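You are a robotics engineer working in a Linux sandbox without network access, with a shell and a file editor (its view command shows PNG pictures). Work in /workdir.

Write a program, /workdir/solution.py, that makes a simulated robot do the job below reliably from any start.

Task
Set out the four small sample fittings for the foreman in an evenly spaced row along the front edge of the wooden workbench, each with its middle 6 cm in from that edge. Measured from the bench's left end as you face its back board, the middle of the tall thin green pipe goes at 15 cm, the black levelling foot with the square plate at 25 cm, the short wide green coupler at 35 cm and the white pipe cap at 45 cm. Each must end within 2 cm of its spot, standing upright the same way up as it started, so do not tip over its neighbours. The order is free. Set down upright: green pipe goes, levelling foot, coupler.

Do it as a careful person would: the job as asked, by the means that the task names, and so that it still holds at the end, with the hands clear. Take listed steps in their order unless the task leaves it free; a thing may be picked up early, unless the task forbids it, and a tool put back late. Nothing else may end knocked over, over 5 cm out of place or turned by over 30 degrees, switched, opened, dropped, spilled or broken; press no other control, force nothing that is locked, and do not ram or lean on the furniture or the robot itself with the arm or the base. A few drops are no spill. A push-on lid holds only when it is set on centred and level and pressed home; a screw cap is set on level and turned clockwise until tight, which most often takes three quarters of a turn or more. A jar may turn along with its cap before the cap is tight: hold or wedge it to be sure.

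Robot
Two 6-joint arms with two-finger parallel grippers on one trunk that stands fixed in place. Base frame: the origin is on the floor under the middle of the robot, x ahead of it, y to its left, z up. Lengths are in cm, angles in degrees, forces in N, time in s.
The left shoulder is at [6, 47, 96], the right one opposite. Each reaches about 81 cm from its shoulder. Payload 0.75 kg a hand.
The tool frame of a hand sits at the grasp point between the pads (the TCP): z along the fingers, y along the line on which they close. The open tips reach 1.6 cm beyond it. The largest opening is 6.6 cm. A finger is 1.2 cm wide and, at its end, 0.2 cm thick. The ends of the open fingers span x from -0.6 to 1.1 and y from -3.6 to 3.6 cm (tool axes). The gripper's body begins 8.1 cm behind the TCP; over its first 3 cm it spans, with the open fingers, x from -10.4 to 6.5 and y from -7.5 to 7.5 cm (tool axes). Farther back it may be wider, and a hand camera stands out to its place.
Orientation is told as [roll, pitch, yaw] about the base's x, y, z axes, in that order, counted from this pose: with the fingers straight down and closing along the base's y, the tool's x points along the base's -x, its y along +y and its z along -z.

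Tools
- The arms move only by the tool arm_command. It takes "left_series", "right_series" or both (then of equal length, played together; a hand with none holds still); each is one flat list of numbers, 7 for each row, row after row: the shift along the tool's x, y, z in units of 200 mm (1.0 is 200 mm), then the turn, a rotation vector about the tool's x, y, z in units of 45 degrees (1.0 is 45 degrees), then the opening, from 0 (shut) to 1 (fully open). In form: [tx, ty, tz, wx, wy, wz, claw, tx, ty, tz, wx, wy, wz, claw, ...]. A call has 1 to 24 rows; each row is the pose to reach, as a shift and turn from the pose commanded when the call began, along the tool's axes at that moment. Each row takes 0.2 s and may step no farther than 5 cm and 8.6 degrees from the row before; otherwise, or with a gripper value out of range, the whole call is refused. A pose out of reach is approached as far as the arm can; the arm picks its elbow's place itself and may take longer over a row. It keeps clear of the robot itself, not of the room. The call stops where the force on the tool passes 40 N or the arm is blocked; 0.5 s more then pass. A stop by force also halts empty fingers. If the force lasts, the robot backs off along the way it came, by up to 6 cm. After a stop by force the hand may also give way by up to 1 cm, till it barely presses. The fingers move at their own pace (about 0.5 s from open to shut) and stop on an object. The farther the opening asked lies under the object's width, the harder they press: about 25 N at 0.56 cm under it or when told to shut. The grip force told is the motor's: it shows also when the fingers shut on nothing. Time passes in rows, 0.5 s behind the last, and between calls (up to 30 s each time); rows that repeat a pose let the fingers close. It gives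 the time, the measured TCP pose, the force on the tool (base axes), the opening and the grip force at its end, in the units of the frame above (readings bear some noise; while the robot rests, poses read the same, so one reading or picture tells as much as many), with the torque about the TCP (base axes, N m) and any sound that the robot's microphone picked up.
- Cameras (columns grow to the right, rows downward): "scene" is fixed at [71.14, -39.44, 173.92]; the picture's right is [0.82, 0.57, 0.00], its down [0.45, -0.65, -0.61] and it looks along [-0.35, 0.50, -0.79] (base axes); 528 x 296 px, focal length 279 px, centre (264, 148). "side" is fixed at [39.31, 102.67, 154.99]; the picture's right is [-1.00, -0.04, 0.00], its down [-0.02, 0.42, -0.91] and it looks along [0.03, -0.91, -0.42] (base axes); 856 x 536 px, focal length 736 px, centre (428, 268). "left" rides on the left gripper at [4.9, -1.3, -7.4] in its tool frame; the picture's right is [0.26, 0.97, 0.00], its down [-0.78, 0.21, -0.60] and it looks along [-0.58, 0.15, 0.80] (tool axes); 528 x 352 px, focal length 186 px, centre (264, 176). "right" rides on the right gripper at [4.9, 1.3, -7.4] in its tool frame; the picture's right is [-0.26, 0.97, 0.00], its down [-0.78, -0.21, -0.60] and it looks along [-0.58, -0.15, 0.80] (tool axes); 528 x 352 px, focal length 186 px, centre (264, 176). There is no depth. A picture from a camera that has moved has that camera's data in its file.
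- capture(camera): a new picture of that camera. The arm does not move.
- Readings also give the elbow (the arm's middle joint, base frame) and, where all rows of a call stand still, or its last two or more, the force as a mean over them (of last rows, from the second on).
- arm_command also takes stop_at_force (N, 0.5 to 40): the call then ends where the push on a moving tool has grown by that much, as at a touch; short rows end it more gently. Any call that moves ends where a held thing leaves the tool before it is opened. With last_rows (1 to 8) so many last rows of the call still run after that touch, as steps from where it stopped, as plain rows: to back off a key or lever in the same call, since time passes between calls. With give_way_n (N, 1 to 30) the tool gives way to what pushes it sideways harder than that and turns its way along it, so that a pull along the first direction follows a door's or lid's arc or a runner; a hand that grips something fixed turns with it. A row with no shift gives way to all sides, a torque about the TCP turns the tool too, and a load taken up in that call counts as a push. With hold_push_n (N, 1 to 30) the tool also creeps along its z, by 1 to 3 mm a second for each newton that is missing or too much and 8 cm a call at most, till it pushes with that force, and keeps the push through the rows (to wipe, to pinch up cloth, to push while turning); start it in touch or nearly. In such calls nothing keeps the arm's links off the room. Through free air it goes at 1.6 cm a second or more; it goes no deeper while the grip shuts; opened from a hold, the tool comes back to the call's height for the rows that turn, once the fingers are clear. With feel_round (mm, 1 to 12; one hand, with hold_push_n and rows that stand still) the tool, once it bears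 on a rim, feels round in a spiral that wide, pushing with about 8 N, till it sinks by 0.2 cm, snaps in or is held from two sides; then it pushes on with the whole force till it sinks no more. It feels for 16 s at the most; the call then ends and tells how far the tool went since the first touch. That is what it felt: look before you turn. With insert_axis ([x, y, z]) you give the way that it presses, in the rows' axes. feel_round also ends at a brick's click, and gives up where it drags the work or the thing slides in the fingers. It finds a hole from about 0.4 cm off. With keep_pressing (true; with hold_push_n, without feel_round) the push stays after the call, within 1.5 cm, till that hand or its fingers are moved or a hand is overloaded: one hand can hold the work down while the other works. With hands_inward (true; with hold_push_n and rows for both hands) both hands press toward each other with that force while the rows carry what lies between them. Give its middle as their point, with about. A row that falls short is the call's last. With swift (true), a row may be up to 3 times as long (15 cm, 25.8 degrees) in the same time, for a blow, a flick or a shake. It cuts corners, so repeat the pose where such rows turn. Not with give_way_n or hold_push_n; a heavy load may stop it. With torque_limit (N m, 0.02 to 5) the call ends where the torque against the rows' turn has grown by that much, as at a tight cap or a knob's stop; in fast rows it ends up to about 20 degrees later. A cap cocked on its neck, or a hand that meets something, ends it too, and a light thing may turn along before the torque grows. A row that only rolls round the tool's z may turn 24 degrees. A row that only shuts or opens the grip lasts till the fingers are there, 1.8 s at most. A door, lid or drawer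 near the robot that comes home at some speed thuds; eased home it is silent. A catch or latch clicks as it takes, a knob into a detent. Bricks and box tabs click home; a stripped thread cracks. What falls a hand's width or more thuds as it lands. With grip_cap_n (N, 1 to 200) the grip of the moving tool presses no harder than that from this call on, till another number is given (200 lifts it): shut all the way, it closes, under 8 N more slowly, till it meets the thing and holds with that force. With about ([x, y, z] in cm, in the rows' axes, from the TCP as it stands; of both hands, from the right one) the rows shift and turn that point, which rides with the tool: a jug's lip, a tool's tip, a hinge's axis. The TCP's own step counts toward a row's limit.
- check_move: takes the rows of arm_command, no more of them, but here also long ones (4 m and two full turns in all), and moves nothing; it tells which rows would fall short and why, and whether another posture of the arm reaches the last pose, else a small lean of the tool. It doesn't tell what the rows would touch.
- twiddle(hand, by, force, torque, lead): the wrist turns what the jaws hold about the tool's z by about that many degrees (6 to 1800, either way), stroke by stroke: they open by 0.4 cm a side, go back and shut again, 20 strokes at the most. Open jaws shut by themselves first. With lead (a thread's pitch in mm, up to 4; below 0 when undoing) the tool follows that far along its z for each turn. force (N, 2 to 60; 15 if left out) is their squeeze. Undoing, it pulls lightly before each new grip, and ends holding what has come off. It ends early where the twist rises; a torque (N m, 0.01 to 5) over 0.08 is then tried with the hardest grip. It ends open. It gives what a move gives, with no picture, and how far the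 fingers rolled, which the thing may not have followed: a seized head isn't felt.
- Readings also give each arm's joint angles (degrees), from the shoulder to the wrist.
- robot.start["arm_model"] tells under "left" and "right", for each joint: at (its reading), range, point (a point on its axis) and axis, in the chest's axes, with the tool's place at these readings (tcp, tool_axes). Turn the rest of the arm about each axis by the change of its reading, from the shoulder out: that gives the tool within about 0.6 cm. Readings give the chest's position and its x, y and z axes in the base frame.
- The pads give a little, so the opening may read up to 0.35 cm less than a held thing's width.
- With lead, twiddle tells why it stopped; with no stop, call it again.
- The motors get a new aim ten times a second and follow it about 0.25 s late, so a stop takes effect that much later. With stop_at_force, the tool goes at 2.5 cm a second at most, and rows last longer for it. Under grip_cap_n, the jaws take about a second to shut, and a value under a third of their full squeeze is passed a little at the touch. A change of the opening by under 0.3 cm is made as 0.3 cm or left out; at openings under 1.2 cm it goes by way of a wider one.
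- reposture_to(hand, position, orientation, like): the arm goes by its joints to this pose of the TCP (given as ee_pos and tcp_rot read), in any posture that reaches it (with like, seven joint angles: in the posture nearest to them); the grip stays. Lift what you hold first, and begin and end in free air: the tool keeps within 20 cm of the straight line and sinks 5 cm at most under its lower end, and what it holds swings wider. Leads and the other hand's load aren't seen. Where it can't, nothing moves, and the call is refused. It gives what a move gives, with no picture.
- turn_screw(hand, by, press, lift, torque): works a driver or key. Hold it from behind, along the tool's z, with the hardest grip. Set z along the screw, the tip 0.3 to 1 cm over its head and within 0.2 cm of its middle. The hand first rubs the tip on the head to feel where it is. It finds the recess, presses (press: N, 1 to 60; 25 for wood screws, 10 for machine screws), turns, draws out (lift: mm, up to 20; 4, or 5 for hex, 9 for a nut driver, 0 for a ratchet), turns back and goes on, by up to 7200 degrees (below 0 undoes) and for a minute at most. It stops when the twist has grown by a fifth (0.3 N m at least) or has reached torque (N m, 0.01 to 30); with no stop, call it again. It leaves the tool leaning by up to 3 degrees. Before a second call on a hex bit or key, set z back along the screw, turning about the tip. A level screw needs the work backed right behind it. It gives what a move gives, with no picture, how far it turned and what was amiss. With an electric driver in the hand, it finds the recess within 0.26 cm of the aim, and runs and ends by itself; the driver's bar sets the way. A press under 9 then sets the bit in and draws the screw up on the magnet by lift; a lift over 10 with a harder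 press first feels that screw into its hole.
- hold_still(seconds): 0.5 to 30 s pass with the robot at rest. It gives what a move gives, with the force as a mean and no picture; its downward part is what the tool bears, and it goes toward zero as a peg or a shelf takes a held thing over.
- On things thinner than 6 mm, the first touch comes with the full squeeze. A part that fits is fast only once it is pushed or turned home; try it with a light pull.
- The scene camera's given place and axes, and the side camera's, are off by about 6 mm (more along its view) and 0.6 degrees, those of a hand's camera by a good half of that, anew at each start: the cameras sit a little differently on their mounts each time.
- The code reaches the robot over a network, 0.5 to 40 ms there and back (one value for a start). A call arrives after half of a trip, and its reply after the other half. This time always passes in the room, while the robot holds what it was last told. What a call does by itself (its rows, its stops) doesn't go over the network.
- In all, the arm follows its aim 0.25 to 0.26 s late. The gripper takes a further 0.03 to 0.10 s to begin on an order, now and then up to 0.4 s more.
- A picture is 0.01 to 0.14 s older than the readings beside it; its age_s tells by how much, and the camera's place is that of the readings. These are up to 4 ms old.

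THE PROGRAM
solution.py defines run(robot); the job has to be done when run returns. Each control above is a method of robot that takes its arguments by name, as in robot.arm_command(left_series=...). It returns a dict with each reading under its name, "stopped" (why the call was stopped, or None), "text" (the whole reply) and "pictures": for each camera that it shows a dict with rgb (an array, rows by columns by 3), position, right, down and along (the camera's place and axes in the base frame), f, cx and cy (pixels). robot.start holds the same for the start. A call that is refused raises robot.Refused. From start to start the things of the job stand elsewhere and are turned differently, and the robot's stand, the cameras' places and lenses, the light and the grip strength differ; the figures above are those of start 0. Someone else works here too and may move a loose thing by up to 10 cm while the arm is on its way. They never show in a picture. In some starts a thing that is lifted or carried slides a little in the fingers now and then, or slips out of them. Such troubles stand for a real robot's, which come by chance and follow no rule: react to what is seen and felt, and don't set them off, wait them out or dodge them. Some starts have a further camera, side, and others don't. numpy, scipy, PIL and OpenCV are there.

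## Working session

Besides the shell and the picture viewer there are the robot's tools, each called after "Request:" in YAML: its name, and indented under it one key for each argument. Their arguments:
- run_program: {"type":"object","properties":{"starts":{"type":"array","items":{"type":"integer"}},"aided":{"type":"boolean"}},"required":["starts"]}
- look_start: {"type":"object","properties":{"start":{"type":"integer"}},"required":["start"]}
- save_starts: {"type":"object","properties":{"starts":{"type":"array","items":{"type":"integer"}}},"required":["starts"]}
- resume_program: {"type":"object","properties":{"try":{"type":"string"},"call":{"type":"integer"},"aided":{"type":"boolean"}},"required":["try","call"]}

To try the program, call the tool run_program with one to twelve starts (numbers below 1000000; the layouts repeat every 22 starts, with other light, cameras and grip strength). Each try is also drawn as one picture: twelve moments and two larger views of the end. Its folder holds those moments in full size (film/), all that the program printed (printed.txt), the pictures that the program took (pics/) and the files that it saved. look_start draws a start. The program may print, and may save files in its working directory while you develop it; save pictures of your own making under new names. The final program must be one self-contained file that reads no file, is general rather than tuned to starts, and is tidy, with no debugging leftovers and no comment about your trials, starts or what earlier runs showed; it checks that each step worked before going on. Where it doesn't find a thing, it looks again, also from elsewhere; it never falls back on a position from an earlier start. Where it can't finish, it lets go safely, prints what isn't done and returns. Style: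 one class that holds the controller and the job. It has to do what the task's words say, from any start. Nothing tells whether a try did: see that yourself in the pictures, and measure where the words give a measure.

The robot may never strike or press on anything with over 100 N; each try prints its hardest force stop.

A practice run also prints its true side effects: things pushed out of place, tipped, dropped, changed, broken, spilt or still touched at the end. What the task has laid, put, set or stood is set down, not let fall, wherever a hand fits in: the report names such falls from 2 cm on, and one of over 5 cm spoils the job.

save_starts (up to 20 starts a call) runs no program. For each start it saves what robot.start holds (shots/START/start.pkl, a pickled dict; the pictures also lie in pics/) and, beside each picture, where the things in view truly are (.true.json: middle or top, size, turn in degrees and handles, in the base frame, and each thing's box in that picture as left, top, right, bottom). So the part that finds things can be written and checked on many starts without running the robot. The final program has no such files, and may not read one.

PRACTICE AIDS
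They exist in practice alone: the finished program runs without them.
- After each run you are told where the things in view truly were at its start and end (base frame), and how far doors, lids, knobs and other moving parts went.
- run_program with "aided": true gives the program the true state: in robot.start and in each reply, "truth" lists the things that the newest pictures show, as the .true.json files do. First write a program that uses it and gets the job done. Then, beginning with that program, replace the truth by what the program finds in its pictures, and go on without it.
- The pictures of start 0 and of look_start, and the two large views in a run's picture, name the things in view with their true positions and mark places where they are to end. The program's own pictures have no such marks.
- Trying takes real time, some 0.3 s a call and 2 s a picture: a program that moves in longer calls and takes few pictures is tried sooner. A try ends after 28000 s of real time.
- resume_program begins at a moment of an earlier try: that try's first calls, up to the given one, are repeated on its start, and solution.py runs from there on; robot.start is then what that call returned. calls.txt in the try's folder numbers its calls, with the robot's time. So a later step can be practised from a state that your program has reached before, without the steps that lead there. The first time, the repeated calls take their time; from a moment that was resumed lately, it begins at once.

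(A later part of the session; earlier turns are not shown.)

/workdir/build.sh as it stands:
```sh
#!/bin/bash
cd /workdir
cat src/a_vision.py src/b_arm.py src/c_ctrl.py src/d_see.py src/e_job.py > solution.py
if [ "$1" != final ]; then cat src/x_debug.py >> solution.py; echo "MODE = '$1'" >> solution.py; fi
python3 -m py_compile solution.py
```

```bash
cd /workdir && cat runs/014_start2215/printed.txt | head -80; cat src/x_debug.py; cat scan.py
```

```text
Done: the green pipe is 0.5 cm from its spot.
Done: the levelling foot is 0.4 cm from its spot.
Done: the green coupler is 0.2 cm from its spot.
Done: the pipe cap is 0.3 cm from its spot.


# ======== development only
import pickle, time, traceback
_LOG = []; _F = open('dbg.txt', 'w'); _TN = {'green pipe':'pipe stub','levelling foot':'levelling foot','green coupler':'pipe coupler','pipe cap':'pipe cap'}
np.set_printoptions(precision=2, suppress=True, linewidth=200)
class _Spy:
    def __init__(s, r): s.r = r; s.start = r.start; s.Refused = r.Refused; s.n = 0; s.truth = {}
    def __getattr__(s, name):
        def call(**k):
            out = getattr(s.r, name)(**k); s.n += 1
            for t in out.get('truth') or []: s.truth[t['name']] = t
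            _LOG.append((name, k, out))
            if out.get('stopped'): print(s.n, 'STOP', out['stopped'][:90]); print(s.n, 'STOP', out['text'], file=_F)
            elif name == 'arm_command' and 'sound' in out['text']: print(s.n, 'SOUND', out['text'], file=_F)
            return out
        return call
_MOVES = []
def _wrap(name, show):
    f = getattr(FittingRow, name)
    def g(self, *a, **k):
        r = f(self, *a, **k)
        print(self.robot.n, f"{self.reading['time_s']:.0f}s", name, show(self, r, *a, **k), file=_F, flush=True)
        return r
    setattr(FittingRow, name, g)
def _map(self, *a, **k):
    out = '' if self.bench is None else f'bench {self.bench.t[:2]} {self.bench.seen} '
    for n, t in self.things.items():
        tr = self.robot.truth.get(_TN[n])
        out += f" {n[-4:]} {place(inverse(self.bench), t.t)[:2] if self.bench else t.t}" + (f" e{t.t[:2] - tr['centre'][:2]}" if tr else '')
    return out
def _move(self, r, arm, *t, **k):
    e = self.tool(arm)
    return f"{arm.side[0]} {r} to {t[-1].t} err {e.t - t[-1].t} {np.round(turn_vector(e.R @ t[-1].R.T), 1)} F {self.reading[arm.side + '_wrist_force']} w {self.reading[arm.side + '_grip_width']}"
_send = FittingRow.send
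def _send2(self, arm, aims, op):
    q0 = self.angles(arm); r = _send(self, arm, aims, op); q = self.angles(arm)
    _MOVES.append(dict(side=arm.side, q0=q0, q=q, aim=solve(arm, arm.aim, q), way=arm.way.copy(), sag=arm.bias.copy(), load=arm.load and arm.load.thing.name, tool=self.tool(arm).t, n=self.robot.n, ok=r))
    return r
FittingRow.send = _send2
_support = support; _last = []
def support(edges, thing):
    r = _support(edges, thing); _last.append((getattr(thing, 'name', 'x')[-4:], round(r[0], 2), round(r[1], 2))); del _last[:-4]; return r
_wrap('move', _move); _wrap('survey', _map); _wrap('search', _map)
_wrap('all_in_place', lambda s, r, *a: f'{r} {list(s.things)} {_map(s)}')
_wrap('sight', lambda s, r, arm, thing, **k: f'{r} {_last[-1]} shift {arm.shift} twist {np.round(turn_vector(arm.twist), 1)} at {thing.t[:2]} true {s.robot.truth.get(_TN[thing.name], {}).get("centre")}')
_wrap('grip', lambda s, r, arm, thing: f"{r} w {s.reading[arm.side + '_grip_width']} f {s.reading[arm.side + '_gripper_force']} hold {arm.load and (arm.load.hold.t, arm.load.hold.R[:, 2])}")
_wrap('check_load', lambda s, r, arm: f"{r} {_last[-1]} w {s.reading[arm.side + '_grip_width']} hold {arm.load.hold.t} {arm.load.hold.R[:, 2]} base {arm.load.thing.t} true {[s.robot.truth.get(_TN[arm.load.thing.name], {}).get(k) for k in ('centre', 'tilt')]}")
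_wrap('approach', lambda s, r, p: str(r))
_wrap('next_plan', lambda s, p, *a: p and f'{p.thing.name} {p.arm.side} tilt {np.degrees(np.arccos(-p.take.R[2, 2])):.0f} cost {p.cost:.1f} stops {[x.t for x in p.stops]}')
_wrap('locate_hand', lambda s, r, arm: f'shift {arm.shift} twist {np.round(turn_vector(arm.twist), 1)}')
def _troubles(j, spy):
    rng = np.random.default_rng(int(spy.start['pictures']['scene']['rgb'].sum())); done = set()
    if 'moved' in MODE:
        nxt = j.next_plan
        def next_plan(pending):
            p = nxt(pending)
            if p and p.thing.name not in done:
                done.add(p.thing.name); old = p.thing.t.copy()
                for _ in range(30):
                    a = rng.uniform(0, 6.3); p.thing.t = old + rng.choice([1.2, 2, 3, 5, 10]) * np.array([np.cos(a), np.sin(a), 0]); rel = place(inverse(j.bench), p.thing.t)
                    q = j.plan_for(p.thing, p.base, pending) if 4 < rel[0] < 26 and -56 < rel[1] < -3 else None
                    if q and all(o is p.thing or np.linalg.norm(o.t - p.thing.t) > o.radius + p.thing.radius + 1 for o in j.things.values()):
                        print('EMU moved', p.thing.name, old - p.thing.t, 'x', file=_F); return q
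                p.thing.t = old
            return p
        j.next_plan = next_plan
    if 'slip' in MODE:
        send = j.send
        def send2(arm, aims, op):
            if arm.load and arm.load.thing.name + 's' not in done and len(aims) > 5 and np.linalg.norm((aims[-1].t - arm.aim.t)[:2]) > 3:
                t = arm.load.thing; done.add(t.name + 's'); k = int(rng.integers(1, max(len(aims) - 4, 2))); op = list(op)
                for i in range(k, k + 3): op[i] = 2 * t.waist + 0.5
                print('EMU slip', t.name, k, len(aims), file=_F)
                if rng.random() < 0.5: return send(arm, aims, op)
                print('EMU stop x x', file=_F); send(arm, aims[:k + 4], op[:k + 4]); j.set_fingers(arm, op[0], op[0]); return False
            return send(arm, aims, op)
        j.send = send2
MODE = ''
def run(robot):
    spy = _Spy(robot); j = FittingRow(spy)
    if 'noside' in MODE: j.cameras.pop('side', None)
    _troubles(j, spy)
    try: j.run()
    except Exception: traceback.print_exc(); traceback.print_exc(file=_F)
    pickle.dump((robot.start, _LOG, _MOVES), open('log.pkl', 'wb')); _F.close()
import sys, re, glob, pickle, numpy as np
from dev import TN, CORNER
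np.set_printoptions(precision=2,suppress=True,linewidth=200)
for d in sorted(sum([glob.glob(f'runs/{a}*') for a in sys.argv[1:]],[]),key=lambda p:(p[:9],int(p.split('start')[1]))):
    try: L=open(d+'/dbg.txt').read().splitlines()
    except: continue
    n=sum('next_plan' in l and 'None' not in l for l in L); sv=sum(' survey ' in l for l in L)
    print('==',d,'plans',n,'surveys',sv)
    hold=None
    for l in L:
        w=l.split()
        if len(w)<4: continue
        if 'EMU' in l or 'STOP' in l or 'SOUND' in l or (w[2] in('sight','grip','check_load','approach','all_in_place') and w[3]=='False') or (w[2]=='move' and w[4]=='False'): print('  ',l[:200])
        if w[2]=='grip' and w[3]=='True':
            x=[float(v) for v in re.findall(r'-?\d+\.\d*',l.split('hold')[1])]; hold=np.array(x[:6])
        if w[2]=='check_load' and w[3]=='True':
            x=np.array([float(v) for v in re.findall(r'-?\d+\.\d*',l.split('hold')[1])][:6])
            if np.abs(x[:3]-hold[:3]).max()>.4 or np.abs(x[3:]-hold[3:]).max()>.06: print('   SLIDE',hold,l[:200])
            hold=x
```

```bash
cd /workdir && grep -v " move " runs/014_start2215/dbg.txt | cut -c1-220 | head -70; tail -3 runs/014_start2215/calls.txt; for d in runs/014_*; do tail -1 $d/calls.txt | cut -c1-60; done
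```

```text
5 10s search  foot [50.25 -3.52 90.  ] pler [ 52.61 -26.7   90.  ] pipe [51.    8.41 90.  ]  cap [ 56.71 -14.05  90.  ]
19 41s search bench [39.43 28.66] True  foot [ 10.82 -32.12] pler [ 13.02 -55.47] pipe [ 11.46 -20.51]
19 41s search bench [39.43 28.66] True  foot [ 10.82 -32.11] pler [ 13.02 -55.46] pipe [ 11.46 -20.5 ]
37 79s search bench [40.8  30.02] True  foot [  9.97 -33.26] pler [ 12.57 -56.57] pipe [ 10.41 -21.63]  cap [ 16.27 -42.57]
37 79s survey bench [40.27 29.86] True  foot [ 10.1  -33.24] pler [ 12.43 -56.56] pipe [ 10.68 -21.63]  cap [ 16.66 -43.88]
37 79s next_plan green pipe left tilt 30 cost 0.0 stops [array([50.84,  8.18, 97.8 ]), array([46.19, 14.83, 97.8 ])]
41 91s all_in_place True ['levelling foot', 'green coupler', 'green pipe', 'pipe cap'] bench [40.27 29.86] True  foot [ 10.06 -33.26] pler [ 12.45 -56.53] pipe [ 10.7  -21.65]  cap [ 16.63 -43.89]
42 91s sight True ('pipe', 0.94, 1.0) shift [0.11 0.16 0.31] twist [ 2.4 -0.1 -4.4] at [50.79  8.19] true None
44 92s sight True ('pipe', 0.95, 1.0) shift [0.12 0.11 0.2 ] twist [ 2.2  0.5 -4.8] at [50.79  8.14] true None
47 94s all_in_place True ['levelling foot', 'green coupler', 'green pipe', 'pipe cap'] bench [40.27 29.86] True  foot [ 10.05 -33.27] pler [ 12.46 -56.52] pipe [ 10.69 -21.66]  cap [ 16.63 -43.88]
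48 94s sight True ('pipe', 0.95, 1.0) shift [0.15 0.12 0.18] twist [ 2.1  0.4 -5. ] at [50.75  8.14] true None
51 98s approach True
52 100s grip True w 2.38 f 31.1 hold (array([ 2.96, -0.  ,  4.81]), array([-0.5 ,  0.  , -0.86]))
54 101s check_load True ('pipe', 0.44, 0.78) w 2.38 hold [ 2.87 -0.01  4.75] [-0.49  0.   -0.87] base [50.78  7.94 92.44] true [None, None]
56 101s all_in_place True ['levelling foot', 'green coupler', 'green pipe', 'pipe cap'] bench [40.27 29.86] True  foot [ 10.05 -33.27] pler [ 12.47 -56.49] pipe [ 10.62 -21.86]  cap [ 16.63 -43.88]
58 104s check_load True ('pipe', 0.98, 0.59) w 2.38 hold [ 2.87 -0.01  4.76] [-0.49  0.   -0.87] base [46.07 14.8  92.31] true [None, None]
59 104s locate_hand shift [0.16 0.29 0.2 ] twist [ 2.   0.3 -5.2]
61 105s locate_hand shift [0.14 0.4  0.19] twist [ 2.   0.2 -5.4]
72 117s sight True ('pipe', 0.95, 1.0) shift [0.16 0.23 0.2 ] twist [ 2.1  0.4 -5.2] at [46.5  14.58] true None
77 125s all_in_place True ['levelling foot', 'green coupler', 'green pipe', 'pipe cap'] bench [40.27 29.86] True  foot [ 10.07 -33.26] pler [ 12.44 -56.52] pipe [  6.4  -15.27]  cap [ 16.64 -43.87]
77 125s next_plan pipe cap right tilt 30 cost 0.0 stops [array([ 56.68, -14.1 ,  94.6 ]), array([ 46.04, -15.17,  94.6 ])]
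81 132s all_in_place True ['levelling foot', 'green coupler', 'green pipe', 'pipe cap'] bench [40.27 29.86] True  foot [ 10.07 -33.26] pler [ 12.44 -56.53] pipe [  6.42 -15.26]  cap [ 16.67 -43.84]
82 132s sight True (' cap', 0.84, 1.0) shift [-0.05 -0.39  0.  ] twist [1.5 0.6 0.7] at [ 56.7  -14.09] true None
84 134s sight True (' cap', 0.79, 1.0) shift [-0.08 -0.6   0.02] twist [0.8 0.6 0.4] at [ 56.69 -14.17] true None
87 136s all_in_place True ['levelling foot', 'green coupler', 'green pipe', 'pipe cap'] bench [40.27 29.86] True  foot [ 10.07 -33.26] pler [ 12.48 -56.55] pipe [  6.43 -15.26]  cap [ 16.65 -43.89]
88 136s sight True (' cap', 0.7, 1.0) shift [-0.14 -0.69  0.07] twist [1.  0.5 0.6] at [ 56.67 -14.32] true None
91 140s approach True
92 142s grip True w 5.03 f 31.2 hold (array([1.48, 0.  , 2.1 ]), array([-0.5 , -0.  , -0.87]))
94 144s check_load True (' cap', 0.0, 1.0) w 5.03 hold [1.48 0.   2.1 ] [-0.5  -0.   -0.87] base [ 56.48 -14.2   91.91] true [None, None]
96 144s all_in_place True ['levelling foot', 'green coupler', 'green pipe', 'pipe cap'] bench [40.27 29.86] True  foot [ 10.07 -33.26] pler [ 12.49 -56.55] pipe [  6.43 -15.25]  cap [ 16.44 -43.97]
98 147s check_load True (' cap', 0.09, 0.99) w 5.03 hold [ 1.44 -0.04  2.13] [-0.48  0.   -0.88] base [ 45.91 -15.43  92.16] true [None, None]
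99 147s locate_hand shift [-0.28 -0.44 -0.17] twist [ 2.1 -1.  -0.2]
101 148s locate_hand shift [-0.05 -0.43 -0.18] twist [ 2.4 -1.5  0.2]
113 161s sight True (' cap', 0.75, 1.0) shift [-0.18 -0.41 -0.06] twist [1.6 0.4 0.3] at [ 46.17 -15.1 ] true None
118 170s all_in_place True ['levelling foot', 'green coupler', 'green pipe', 'pipe cap'] bench [40.27 29.86] True  foot [ 10.08 -33.25] pler [ 12.44 -56.53] pipe [  6.43 -15.25]  cap [  6.17 -44.9 ]
118 170s next_plan levelling foot right tilt 40 cost 0.8 stops [array([50.18, -3.45, 98.9 ]), array([46.14,  4.83, 98.9 ])]
122 177s all_in_place True ['levelling foot', 'green coupler', 'green pipe', 'pipe cap'] bench [40.27 29.86] True  foot [ 10.08 -33.26] pler [ 12.46 -56.51] pipe [  6.43 -15.25]  cap [  6.17 -44.89]
123 177s sight True ('foot', 1.0, 1.0) shift [-0.1  -0.36 -0.05] twist [1.4 0.7 0.7] at [50.2  -3.41] true None
126 180s sight True ('foot', 0.87, 1.0) shift [-0.01 -0.52 -0.04] twist [1.  0.8 0.6] at [50.26 -3.5 ] true None
129 182s all_in_place True ['levelling foot', 'green coupler', 'green pipe', 'pipe cap'] bench [40.27 29.86] True  foot [ 10.07 -33.27] pler [ 12.46 -56.51] pipe [  6.43 -15.25]  cap [  6.15 -44.9 ]
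130 182s sight True ('foot', 0.88, 0.96) shift [ 0.03 -0.54 -0.09] twist [0.7 0.8 0.7] at [50.25 -3.58] true None
133 186s approach True
134 187s grip True w 5.15 f 33.0 hold (array([4.31, 0.  , 4.98]), array([-0.64, -0.  , -0.77]))
136 189s check_load True ('foot', 0.77, 0.64) w 5.15 hold [ 4.3  -0.01  4.89] [-0.63 -0.   -0.78] base [50.06 -3.6  91.8 ] true [None, None]
138 189s all_in_place True ['levelling foot', 'green coupler', 'green pipe', 'pipe cap'] bench [40.27 29.86] True  foot [  9.96 -33.41] pler [ 12.46 -56.5 ] pipe [  6.43 -15.26]  cap [  6.15 -44.91]
140 192s check_load True ('foot', 0.84, 0.67) w 5.15 hold [ 4.3  -0.01  4.87] [-0.63 -0.   -0.78] base [45.98  4.6  92.39] true [None, None]
141 192s locate_hand shift [ 0.14 -0.26 -0.11] twist [1.  0.8 0.4]
143 193s locate_hand shift [ 0.1  -0.4   0.12] twist [1.  1.3 0.6]
153 205s sight True ('foot', 0.85, 1.0) shift [ 0.04 -0.38 -0.09] twist [1.  0.8 0.6] at [46.46  5.12] true None
158 214s all_in_place True ['levelling foot', 'green coupler', 'green pipe', 'pipe cap'] bench [40.27 29.86] True  foot [  6.22 -24.74] pler [ 12.44 -56.52] pipe [  6.43 -15.25]  cap [  6.18 -44.9 ]
158 214s next_plan green coupler right tilt 25 cost 1.1 stops [array([ 52.42, -26.73,  94.9 ]), array([53.09, -5.73, 94.9 ]), array([46.09, -5.17, 94.9 ])]
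161 220s all_in_place True ['levelling foot', 'green coupler', 'green pipe', 'pipe cap'] bench [40.27 29.86] True  foot [  6.21 -24.75] pler [ 12.42 -56.55] pipe [  6.43 -15.25]  cap [  6.2 -44.9]
162 220s sight True ('pler', 0.8, 1.0) shift [-0.13 -0.68  0.41] twist [1.6 0.5 0.3] at [ 52.66 -26.96] true None
164 222s sight True ('pler', 0.9, 1.0) shift [-0.16 -0.54  0.09] twist [0.9 0.7 0.6] at [ 52.46 -26.76] true None
167 224s all_in_place True ['levelling foot', 'green coupler', 'green pipe', 'pipe cap'] bench [40.27 29.86] True  foot [  6.21 -24.75] pler [ 12.41 -56.57] pipe [  6.43 -15.25]  cap [  6.19 -44.9 ]
168 224s sight True ('pler', 0.86, 1.0) shift [-0.18 -0.61  0.07] twist [0.7 0.6 0.7] at [ 52.38 -26.82] true None
171 228s approach True
172 230s grip True w 3.15 f 29.5 hold (array([1.24, 0.  , 2.47]), array([-0.42, -0.  , -0.91]))
174 232s check_load True ('pler', 0.26, 0.82) w 3.15 hold [ 1.15 -0.02  2.8 ] [-0.41 -0.   -0.91] base [ 52.54 -26.8   91.8 ] true [None, None]
176 232s all_in_place True ['levelling foot', 'green coupler', 'green pipe', 'pipe cap'] bench [40.27 29.86] True  foot [  6.21 -24.75] pler [ 12.56 -56.59] pipe [  6.43 -15.25]  cap [  6.19 -44.91]
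179 240s check_load True ('pler', 0.26, 0.82) w 3.15 hold [ 1.19 -0.03  2.76] [-0.43 -0.   -0.9 ] base [46.48 -5.32 92.19] true [None, None]
180 240s locate_hand shift [-0.02 -0.55 -0.03] twist [1.3 1.  0.5]
182 241s locate_hand shift [-0.05 -0.54 -0.01] twist [1.2 1.1 0.5]
194 253s sight True ('pler', 0.91, 1.0) shift [-0.06 -0.54 -0.02] twist [1.2 1.  0.5] at [46.   -5.11] true None
199 262s all_in_place True ['levelling foot', 'green coupler', 'green pipe', 'pipe cap'] bench [40.27 29.86] True  foot [  6.21 -24.75] pler [  5.93 -34.88] pipe [  6.44 -15.25]  cap [  6.18 -44.89]
199 262s next_plan None
201 262s search bench [40.27 29.86] True  pipe [  5.89 -15.77] foot [  6.16 -24.8 ]  cap [  6.43 -44.96] pler [  5.85 -34.95]
215 294s survey bench [40.23 29.65] True  pipe [  6.37 -15.29] foot [  6.25 -24.65]  cap [  6.2  -44.81] pler [  5.91 -34.83]
215 294s next_plan None
217 294s all_in_place True ['green pipe', 'levelling foot', 'pipe cap', 'green coupler'] bench [40.23 29.65] True  pipe [  6.41 -15.25] foot [  6.23 -24.69]  cap [  6.17 -44.8 ] pler [  5.93 -34.8 ]
215 293.7 s arm_command
216 294.8 s capture
217 294.8 s capture
203 260.9 s capture
191 256.1 s capture
198 257.5 s capture
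191 251.5 s capture
201 262.6 s capture
217 294.8 s capture
194 252.5 s capture
192 240.0 s capture
192 246.4 s capture
193 238.6 s capture
191 245.2 s capture
191 251.8 s capture
```

```bash
cd /workdir && ./build.sh noside_moved_slip && tail -2 solution.py && cat dev.py | head -40
```

```text
    pickle.dump((robot.start, _LOG, _MOVES), open('log.pkl', 'wb')); _F.close()
MODE = 'noside_moved_slip'
import pickle, numpy as np, cv2, time, types, sys
np.set_printoptions(precision=2,suppress=True,linewidth=200)
def load(parts):
    m=types.ModuleType('sol'); exec(compile(''.join(open('/workdir/src/'+p).read() for p in parts),'all','exec'),m.__dict__); return m
TN={'green pipe':'pipe stub','levelling foot':'levelling foot','green coupler':'pipe coupler','pipe cap':'pipe cap'}
CORNER=[(40,30),(35,10),(35,15),(35,15),(30,10),(35,15),(40,20),(35,20),(35,15),(30,15),(35,15),(35,15),(35,25),(35,15),(40,30),(40,30),(35,15),(30,15),(35,15),(30,10),(30,15),(35,10)]
class Fake:
    def __init__(s,start): s.start=start; s.pics=dict(start['pictures'])
    def capture(s,camera): return {'pictures':{camera:s.pics[camera]}}
def draw(S,view,rgb,things,edges=(),k=1):
    im=cv2.resize(rgb[:,:,::-1],None,fx=k,fy=k,interpolation=cv2.INTER_CUBIC)
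    c=cv2.resize((view.cover<500).astype('u1'),im.shape[1::-1],interpolation=0)
    cv2.drawContours(im,cv2.findContours(c,cv2.RETR_LIST,cv2.CHAIN_APPROX_NONE)[0],-1,(255,128,0),1)
    for t in things:
        P=S.place(t,S.outline(view,t)[0]); uv,z=S.project(view,P)
        for u in (uv[z>1]+.5)*k: cv2.circle(im,(int(u[0]),int(u[1])),1,(0,0,255),-1)
    return im
```

Request:
run_program:
  starts: [1,3,8,12,15,17]
  aided: true

```text
start 1: the program ran to its end; ended at 546 s after 340 calls; force stops 0; side effects: none; picture: runs/015_start1/film.png
truly, at the start (base frame, cm): pipe stub middle [44.3, 3.9, 94.5], turned -151.0 degrees; levelling foot middle [45.6, -17.4, 93.7], turned 132.0 degrees; pipe coupler middle [61.2, -40.2, 92.1], turned -54.0 degrees; pipe cap middle [56.5, -23.9, 91.8], turned -19.0 degrees; drill driver chuck middle [66.9, -49.0, 111.7], turned to -0.0 degrees (shut 0.0, open 360.0); laser distance meter clear button middle [66.2, -13.6, 93.3], slid to -0.0 (shut 0.0, open 0.4)
truly, at the end (base frame, cm): pipe stub middle [41.3, -4.9, 94.5], turned -160.0 degrees; levelling foot middle [41.3, -14.6, 93.7], turned 142.0 degrees; pipe coupler middle [41.3, -24.5, 92.1], turned -17.0 degrees; pipe cap middle [41.3, -34.3, 91.8], turned -22.0 degrees
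truly, parts that move: drill driver chuck turns from 0 (shut) to 360 (open) degrees: -0 at the start, -0 to -0 on the way, -0 at the end; laser distance meter clear button slides from 0 (shut) to 4 (open) mm: -0 at the start, -0 to -0 on the way, -0 at the end; laser distance meter measure button slides from 0 (shut) to 4 (open) mm: -0 at the start, -0 to -0 on the way, -0 at the end; laser level switch turns from 0 (shut) to 50 (open) degrees: -0 at the start, -0 to -0 on the way, -0 at the end; drill driver trigger slides from 0 (shut) to 8 (open) mm: -0 at the start, -0 to -0 on the way, -0 at the end; drill driver direction switch slides from 0 (shut) to 12 (open) mm: 0 at the start, 0 to 0 on the way, 0 at the end; drill driver battery latch turns from 0 (shut) to 50 (open) degrees: 0 at the start, 0 to 0 on the way, 0 at the end; moisture meter power button slides from 0 (shut) to 4 (open) mm: -0 at the start, -0 to -0 on the way, -0 at the end
86 STOP stopped in row 7 (right hand): the held thing left the tool; the commanded pose is now the
Done: the green pipe is 0.4 cm from its spot.
Done: the levelling foot is 0.3 cm from its spot.
Done: the green coupler is 0.4 cm from its spot.
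Done: the pipe cap is 0.5 cm from its spot.

start 3: the program ran to its end; ended at 503 s after 315 calls; force stops 0; side effects: none; picture: runs/015_start3/film.png
truly, at the start (base frame, cm): pipe stub middle [40.0, -1.9, 94.5], turned -2.0 degrees; levelling foot middle [53.8, -13.4, 93.7], turned 44.0 degrees; pipe coupler middle [47.8, -37.9, 92.1], turned -144.0 degrees; pipe cap middle [53.7, -25.1, 91.8], turned -90.0 degrees; drill driver chuck middle [66.9, -44.0, 111.7], turned to -0.0 degrees (shut 0.0, open 360.0); moisture meter power button middle [67.2, -21.3, 93.5], slid to -0.0 (shut 0.0, open 0.4); drill driver trigger middle [72.4, -42.0, 106.6], slid to -0.0 (shut 0.0, open 0.8); drill driver battery latch middle [69.1, -43.1, 93.8], turned to 0.0 degrees (shut 0.0, open 50.0); moisture meter middle [69.6, -20.9, 91.5], turned -80.0 degrees; drill driver direction switch middle [74.4, -41.9, 108.5], slid to 0.0 (shut 0.0, open 1.2); drill driver middle [75.8, -40.7, 104.9], turned 110.0 degrees; laser distance meter clear button middle [66.2, -8.6, 93.3], slid to -0.0 (shut 0.0, open 0.4)
truly, at the end (base frame, cm): pipe stub middle [41.1, 0.1, 94.5], turned 0.0 degrees; levelling foot middle [41.2, -9.7, 93.7], turned 50.0 degrees; pipe coupler middle [41.1, -19.7, 92.1], turned -92.0 degrees; pipe cap middle [41.3, -29.4, 91.8], turned -88.0 degrees
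truly, parts that move: drill driver chuck turns from 0 (shut) to 360 (open) degrees: -0 at the start, -0 to -0 on the way, -0 at the end; moisture meter power button slides from 0 (shut) to 4 (open) mm: -0 at the start, -0 to -0 on the way, -0 at the end; drill driver trigger slides from 0 (shut) to 8 (open) mm: -0 at the start, -0 to -0 on the way, -0 at the end; drill driver battery latch turns from 0 (shut) to 50 (open) degrees: 0 at the start, 0 to 0 on the way, 0 at the end; drill driver direction switch slides from 0 (shut) to 12 (open) mm: 0 at the start, 0 to 0 on the way, 0 at the end; laser distance meter clear button slides from 0 (shut) to 4 (open) mm: -0 at the start, -0 to -0 on the way, -0 at the end; laser distance meter measure button slides from 0 (shut) to 4 (open) mm: -0 at the start, -0 to -0 on the way, -0 at the end; laser level switch turns from 0 (shut) to 50 (open) degrees: -0 at the start, -0 to -0 on the way, -0 at the end
Done: the green pipe is 0.1 cm from its spot.
Done: the levelling foot is 0.3 cm from its spot.
Done: the green coupler is 0.2 cm from its spot.
Done: the pipe cap is 0.5 cm from its spot.

start 8: the program ran to its end; ended at 482 s after 296 calls; force stops 0; side effects: none; picture: runs/015_start8/film.png
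truly, at the start (base frame, cm): pipe stub middle [45.7, 5.8, 94.5], turned -89.0 degrees; levelling foot middle [44.9, -17.1, 93.7], turned -70.0 degrees; pipe coupler middle [63.5, -32.9, 92.1], turned 147.0 degrees; pipe cap middle [54.6, -31.0, 91.8], turned 142.0 degrees; drill driver chuck middle [66.9, -44.0, 111.7], turned to -0.0 degrees (shut 0.0, open 360.0); moisture meter power button middle [67.2, -21.3, 93.5], slid to -0.0 (shut 0.0, open 0.4)
truly, at the end (base frame, cm): pipe stub middle [41.2, -0.2, 94.5], turned -120.0 degrees; levelling foot middle [41.0, -9.9, 93.7], turned -88.0 degrees; pipe coupler middle [41.2, -19.7, 92.1], turned -176.0 degrees; pipe cap middle [41.3, -29.5, 91.8], turned 146.0 degrees
truly, parts that move: drill driver chuck turns from 0 (shut) to 360 (open) degrees: -0 at the start, -0 to -0 on the way, -0 at the end; moisture meter power button slides from 0 (shut) to 4 (open) mm: -0 at the start, -0 to -0 on the way, -0 at the end; laser distance meter clear button slides from 0 (shut) to 4 (open) mm: -0 at the start, -0 to -0 on the way, -0 at the end; laser distance meter measure button slides from 0 (shut) to 4 (open) mm: -0 at the start, -0 to -0 on the way, -0 at the end; drill driver trigger slides from 0 (shut) to 8 (open) mm: -0 at the start, -0 to -0 on the way, -0 at the end; drill driver direction switch slides from 0 (shut) to 12 (open) mm: 0 at the start, 0 to 0 on the way, 0 at the end; drill driver battery latch turns from 0 (shut) to 50 (open) degrees: 0 at the start, 0 to 0 on the way, 0 at the end; left screw slides from 0 (shut) to 31 (open) mm: 0 at the start, 0 to 0 on the way, 0 at the end
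Done: the green pipe is 0.3 cm from its spot.
Done: the levelling foot is 0.1 cm from its spot.
Done: the green coupler is 0.3 cm from its spot.
Done: the pipe cap is 0.4 cm from its spot.

start 12: the program ran to its end; ended at 547 s after 350 calls; force stops 0; side effects: none; picture: runs/015_start12/film.png
truly, at the start (base frame, cm): pipe stub middle [60.2, 16.8, 94.5], turned 40.0 degrees; framing bench top top [78.0, -95.0, 90.0], turned -90.0 degrees; levelling foot middle [55.4, -9.1, 93.7], turned 88.0 degrees; pipe coupler middle [46.9, -23.3, 92.1], turned 87.0 degrees; pipe cap middle [45.0, -15.7, 91.8], turned 4.0 degrees; drill driver chuck middle [66.9, -34.0, 111.7], turned to -0.0 degrees (shut 0.0, open 360.0); moisture meter power button middle [67.2, -11.3, 93.5], slid to -0.0 (shut 0.0, open 0.4); moisture meter middle [69.6, -10.9, 91.5], turned -80.0 degrees; laser distance meter clear button middle [66.2, 1.4, 93.3], slid to -0.0 (shut 0.0, open 0.4); drill driver trigger middle [72.4, -32.0, 106.6], slid to -0.0 (shut 0.0, open 0.8); drill driver battery latch middle [69.1, -33.1, 93.8], turned to 0.0 degrees (shut 0.0, open 50.0)
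truly, at the end (base frame, cm): pipe stub middle [41.4, 9.8, 94.5], turned 14.0 degrees; framing bench top top [78.0, -95.0, 90.0], turned -90.0 degrees; levelling foot middle [41.2, 0.5, 93.7], turned 114.0 degrees; pipe coupler middle [41.1, -9.9, 92.1], turned 165.0 degrees; pipe cap middle [41.3, -19.6, 91.8], turned 34.0 degrees
truly, parts that move: drill driver chuck turns from 0 (shut) to 360 (open) degrees: -0 at the start, -0 to -0 on the way, -0 at the end; moisture meter power button slides from 0 (shut) to 4 (open) mm: -0 at the start, -0 to -0 on the way, -0 at the end; laser distance meter clear button slides from 0 (shut) to 4 (open) mm: -0 at the start, -0 to -0 on the way, -0 at the end; drill driver trigger slides from 0 (shut) to 8 (open) mm: -0 at the start, -0 to -0 on the way, -0 at the end; drill driver battery latch turns from 0 (shut) to 50 (open) degrees: 0 at the start, 0 to 0 on the way, 0 at the end; laser distance meter measure button slides from 0 (shut) to 4 (open) mm: -0 at the start, -0 to -0 on the way, -0 at the end; laser level switch turns from 0 (shut) to 50 (open) degrees: -0 at the start, -0 to -0 on the way, -0 at the end; spare battery latch turns from 0 (shut) to 50 (open) degrees: -0 at the start, -0 to -0 on the way, -0 at the end
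Done: the green pipe is 0.4 cm from its spot.
Done: the levelling foot is 0.5 cm from its spot.
Done: the green coupler is 0.2 cm from its spot.
Done: the pipe cap is 0.4 cm from its spot.

start 15: the program ran to its end; ended at 587 s after 359 calls; force stops 0; side effects: none; picture: runs/015_start15/film.png
truly, at the start (base frame, cm): pipe stub middle [50.7, 8.4, 94.5], turned 97.0 degrees; levelling foot middle [50.1, -3.1, 93.7], turned -68.0 degrees; pipe coupler middle [52.4, -26.3, 92.1], turned -137.0 degrees; pipe cap middle [56.6, -13.7, 91.8], turned 118.0 degrees
truly, at the end (base frame, cm): pipe stub middle [46.3, 14.9, 94.5], turned 114.0 degrees; framing bench top top [83.0, -90.0, 90.0], turned -90.0 degrees; levelling foot middle [46.1, 5.6, 93.7], turned -54.0 degrees; pipe coupler middle [46.0, -4.7, 92.1], turned -97.0 degrees; pipe cap middle [46.4, -14.2, 91.8], turned 103.0 degrees
truly, parts that move: left screw slides from 0 (shut) to 31 (open) mm: 0 at the start, 0 to 0 on the way, 0 at the end; laser distance meter clear button slides from 0 (shut) to 4 (open) mm: -0 at the start, -0 to -0 on the way, -0 at the end; laser distance meter measure button slides from 0 (shut) to 4 (open) mm: -0 at the start, -0 to -0 on the way, -0 at the end; laser level switch turns from 0 (shut) to 50 (open) degrees: -0 at the start, -0 to -0 on the way, -0 at the end; moisture meter power button slides from 0 (shut) to 4 (open) mm: -0 at the start, -0 to -0 on the way, -0 at the end; drill driver chuck turns from 0 (shut) to 360 (open) degrees: -0 at the start, -0 to -0 on the way, -0 at the end; drill driver trigger slides from 0 (shut) to 8 (open) mm: -0 at the start, -0 to -0 on the way, -0 at the end; drill driver battery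 latch turns from 0 (shut) to 50 (open) degrees: 0 at the start, 0 to 0 on the way, 0 at the end
Done: the green pipe is 0.4 cm from its spot.
Done: the levelling foot is 0.5 cm from its spot.
Done: the green coupler is 0.1 cm from its spot.
Done: the pipe cap is 0.7 cm from its spot.

start 17: the program ran to its end; ended at 572 s after 371 calls; force stops 0; side effects: none; picture: runs/015_start17/film.png
truly, at the start (base frame, cm): pipe stub middle [39.5, 5.8, 94.5], turned 60.0 degrees; framing bench top top [73.0, -105.0, 90.0], turned -90.0 degrees; levelling foot middle [39.0, -17.1, 93.7], turned -179.0 degrees; pipe coupler middle [35.9, -33.0, 92.1], turned 8.0 degrees; pipe cap middle [53.1, -28.2, 91.8], turned -99.0 degrees; drill driver chuck middle [61.9, -44.0, 111.7], turned to -0.0 degrees (shut 0.0, open 360.0); drill driver trigger middle [67.4, -42.0, 106.6], slid to -0.0 (shut 0.0, open 0.8); moisture meter power button middle [62.2, -21.3, 93.5], slid to -0.0 (shut 0.0, open 0.4); drill driver direction switch middle [69.4, -41.9, 108.5], slid to 0.0 (shut 0.0, open 1.2); drill driver battery latch middle [64.1, -43.1, 93.8], turned to 0.0 degrees (shut 0.0, open 50.0); drill driver middle [70.8, -40.7, 104.9], turned 110.0 degrees; moisture meter middle [64.6, -20.9, 91.5], turned -80.0 degrees; laser distance meter clear button middle [61.2, -8.6, 93.3], slid to -0.0 (shut 0.0, open 0.4); battery pack middle [70.0, -41.0, 92.6], turned 110.0 degrees; laser distance meter measure button middle [64.2, -8.9, 93.3], slid to -0.0 (shut 0.0, open 0.4); laser distance meter middle [65.0, -9.0, 91.4], turned -96.0 degrees
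truly, at the end (base frame, cm): pipe stub middle [36.2, -0.3, 94.5], turned 55.0 degrees; framing bench top top [73.0, -105.0, 90.0], turned -90.0 degrees; levelling foot middle [36.2, -10.0, 93.7], turned -160.0 degrees; pipe coupler middle [36.1, -19.8, 92.1], turned 20.0 degrees; pipe cap middle [36.3, -29.8, 91.8], turned -109.0 degrees
truly, parts that move: drill driver chuck turns from 0 (shut) to 360 (open) degrees: -0 at the start, -0 to -0 on the way, -0 at the end; drill driver trigger slides from 0 (shut) to 8 (open) mm: -0 at the start, -0 to -0 on the way, -0 at the end; moisture meter power button slides from 0 (shut) to 4 (open) mm: -0 at the start, -0 to -0 on the way, -0 at the end; drill driver direction switch slides from 0 (shut) to 12 (open) mm: 0 at the start, 0 to 0 on the way, 0 at the end; drill driver battery latch turns from 0 (shut) to 50 (open) degrees: 0 at the start, 0 to 0 on the way, 0 at the end; laser distance meter clear button slides from 0 (shut) to 4 (open) mm: -0 at the start, -0 to -0 on the way, -0 at the end; laser distance meter measure button slides from 0 (shut) to 4 (open) mm: -0 at the start, -0 to -0 on the way, -0 at the end; laser level switch turns from 0 (shut) to 50 (open) degrees: -0 at the start, -0 to -0 on the way, -0 at the end
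Done: the green pipe is 0.3 cm from its spot.
Done: the levelling foot is 0.1 cm from its spot.
Done: the green coupler is 0.3 cm from its spot.
Done: the pipe cap is 0.4 cm from its spot.
```

```bash
cd /workdir && ./build.sh final && wc solution.py && (python3 -m pyflakes solution.py || true) && awk 'length>120{print FILENAME": "FNR": "length}' solution.py; python3 - <<'E'
import ast,re,collections
src=open('/workdir/solution.py').read()
t=ast.parse(src)
names=[]
for n in ast.walk(t):
    if isinstance(n,(ast.FunctionDef,ast.ClassDef)): names.append(n.name)
for n in t.body:
    if isinstance(n,ast.Assign): names+= [x.id for x in n.targets if isinstance(x,ast.Name)]
    if isinstance(n,(ast.Import,ast.ImportFrom)): names+=[a.asname or a.name for a in n.names]
print('used once only:',[n for n in names if len(re.findall(r'\b'+n+r'\b',src))<2])
# unused locals
for f in ast.walk(t):
    if isinstance(f,ast.FunctionDef):
        st={x.id for x in ast.walk(f) if isinstance(x,ast.Name) and isinstance(x.ctx,ast.Store)}|{a.arg for a in f.args.args}
        ld={x.id for x in ast.walk(f) if isinstance(x,ast.Name) and isinstance(x.ctx,ast.Load)}
        if st-ld-{'_','self'}: print(f.name,st-ld)
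print(re.findall(r'(?i).*(?:open\(|pickle|truth|debug|start \d|trial run).*',src))
print([a for a in ('height','waist','drums','outline','parts','along','radius','grip') if len(re.findall(r'\.'+a+r'\b',src))<1])
E
```

```text
 1133  6548 54658 solution.py
used once only: ['__init__']
[]
['height']
python3.13: No module named pyflakes
```

```bash
cd /workdir && sed -i -E 's/, height=[0-9.]+,$/,/' src/a_vision.py && grep -n "along=" src/a_vision.py && ./build.sh final && cp solution.py v/solution_final_a.py && tail -5 solution.py && python3 -c "
import numpy as np
r=np.random.default_rng(7)
print([int(22*r.integers(200,45000)+i) for i in range(12)])
print([int(22*r.integers(200,45000)+i%22) for i in range(12,24)])
print([int(22*r.integers(200,45000)+i%22) for i in range(24,36)])
"
```

```text
100:        along=15.0, colour="green", radius=1.2, grip=5.6, waist=1.2,
104:        along=25.0, colour="black", radius=4.2, grip=6.7, waist=2.8,
109:        along=35.0, colour="green", radius=1.75, grip=2.7, waist=1.75,
113:        along=45.0, colour="white", radius=2.6, grip=2.4, waist=2.6,
        self.report()


def run(robot):
    FittingRow(robot).run()
[935682, 620489, 678724, 888693, 574358, 768905, 826040, 226365, 59122, 300243, 285372, 865381]
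[903882, 9583, 496994, 813817, 133952, 789993, 121766, 465605, 809114, 303071, 341066, 278807]
[713506, 255599, 980588, 443063, 475668, 501673, 578542, 549921, 506516, 985567, 800438, 785655]
```

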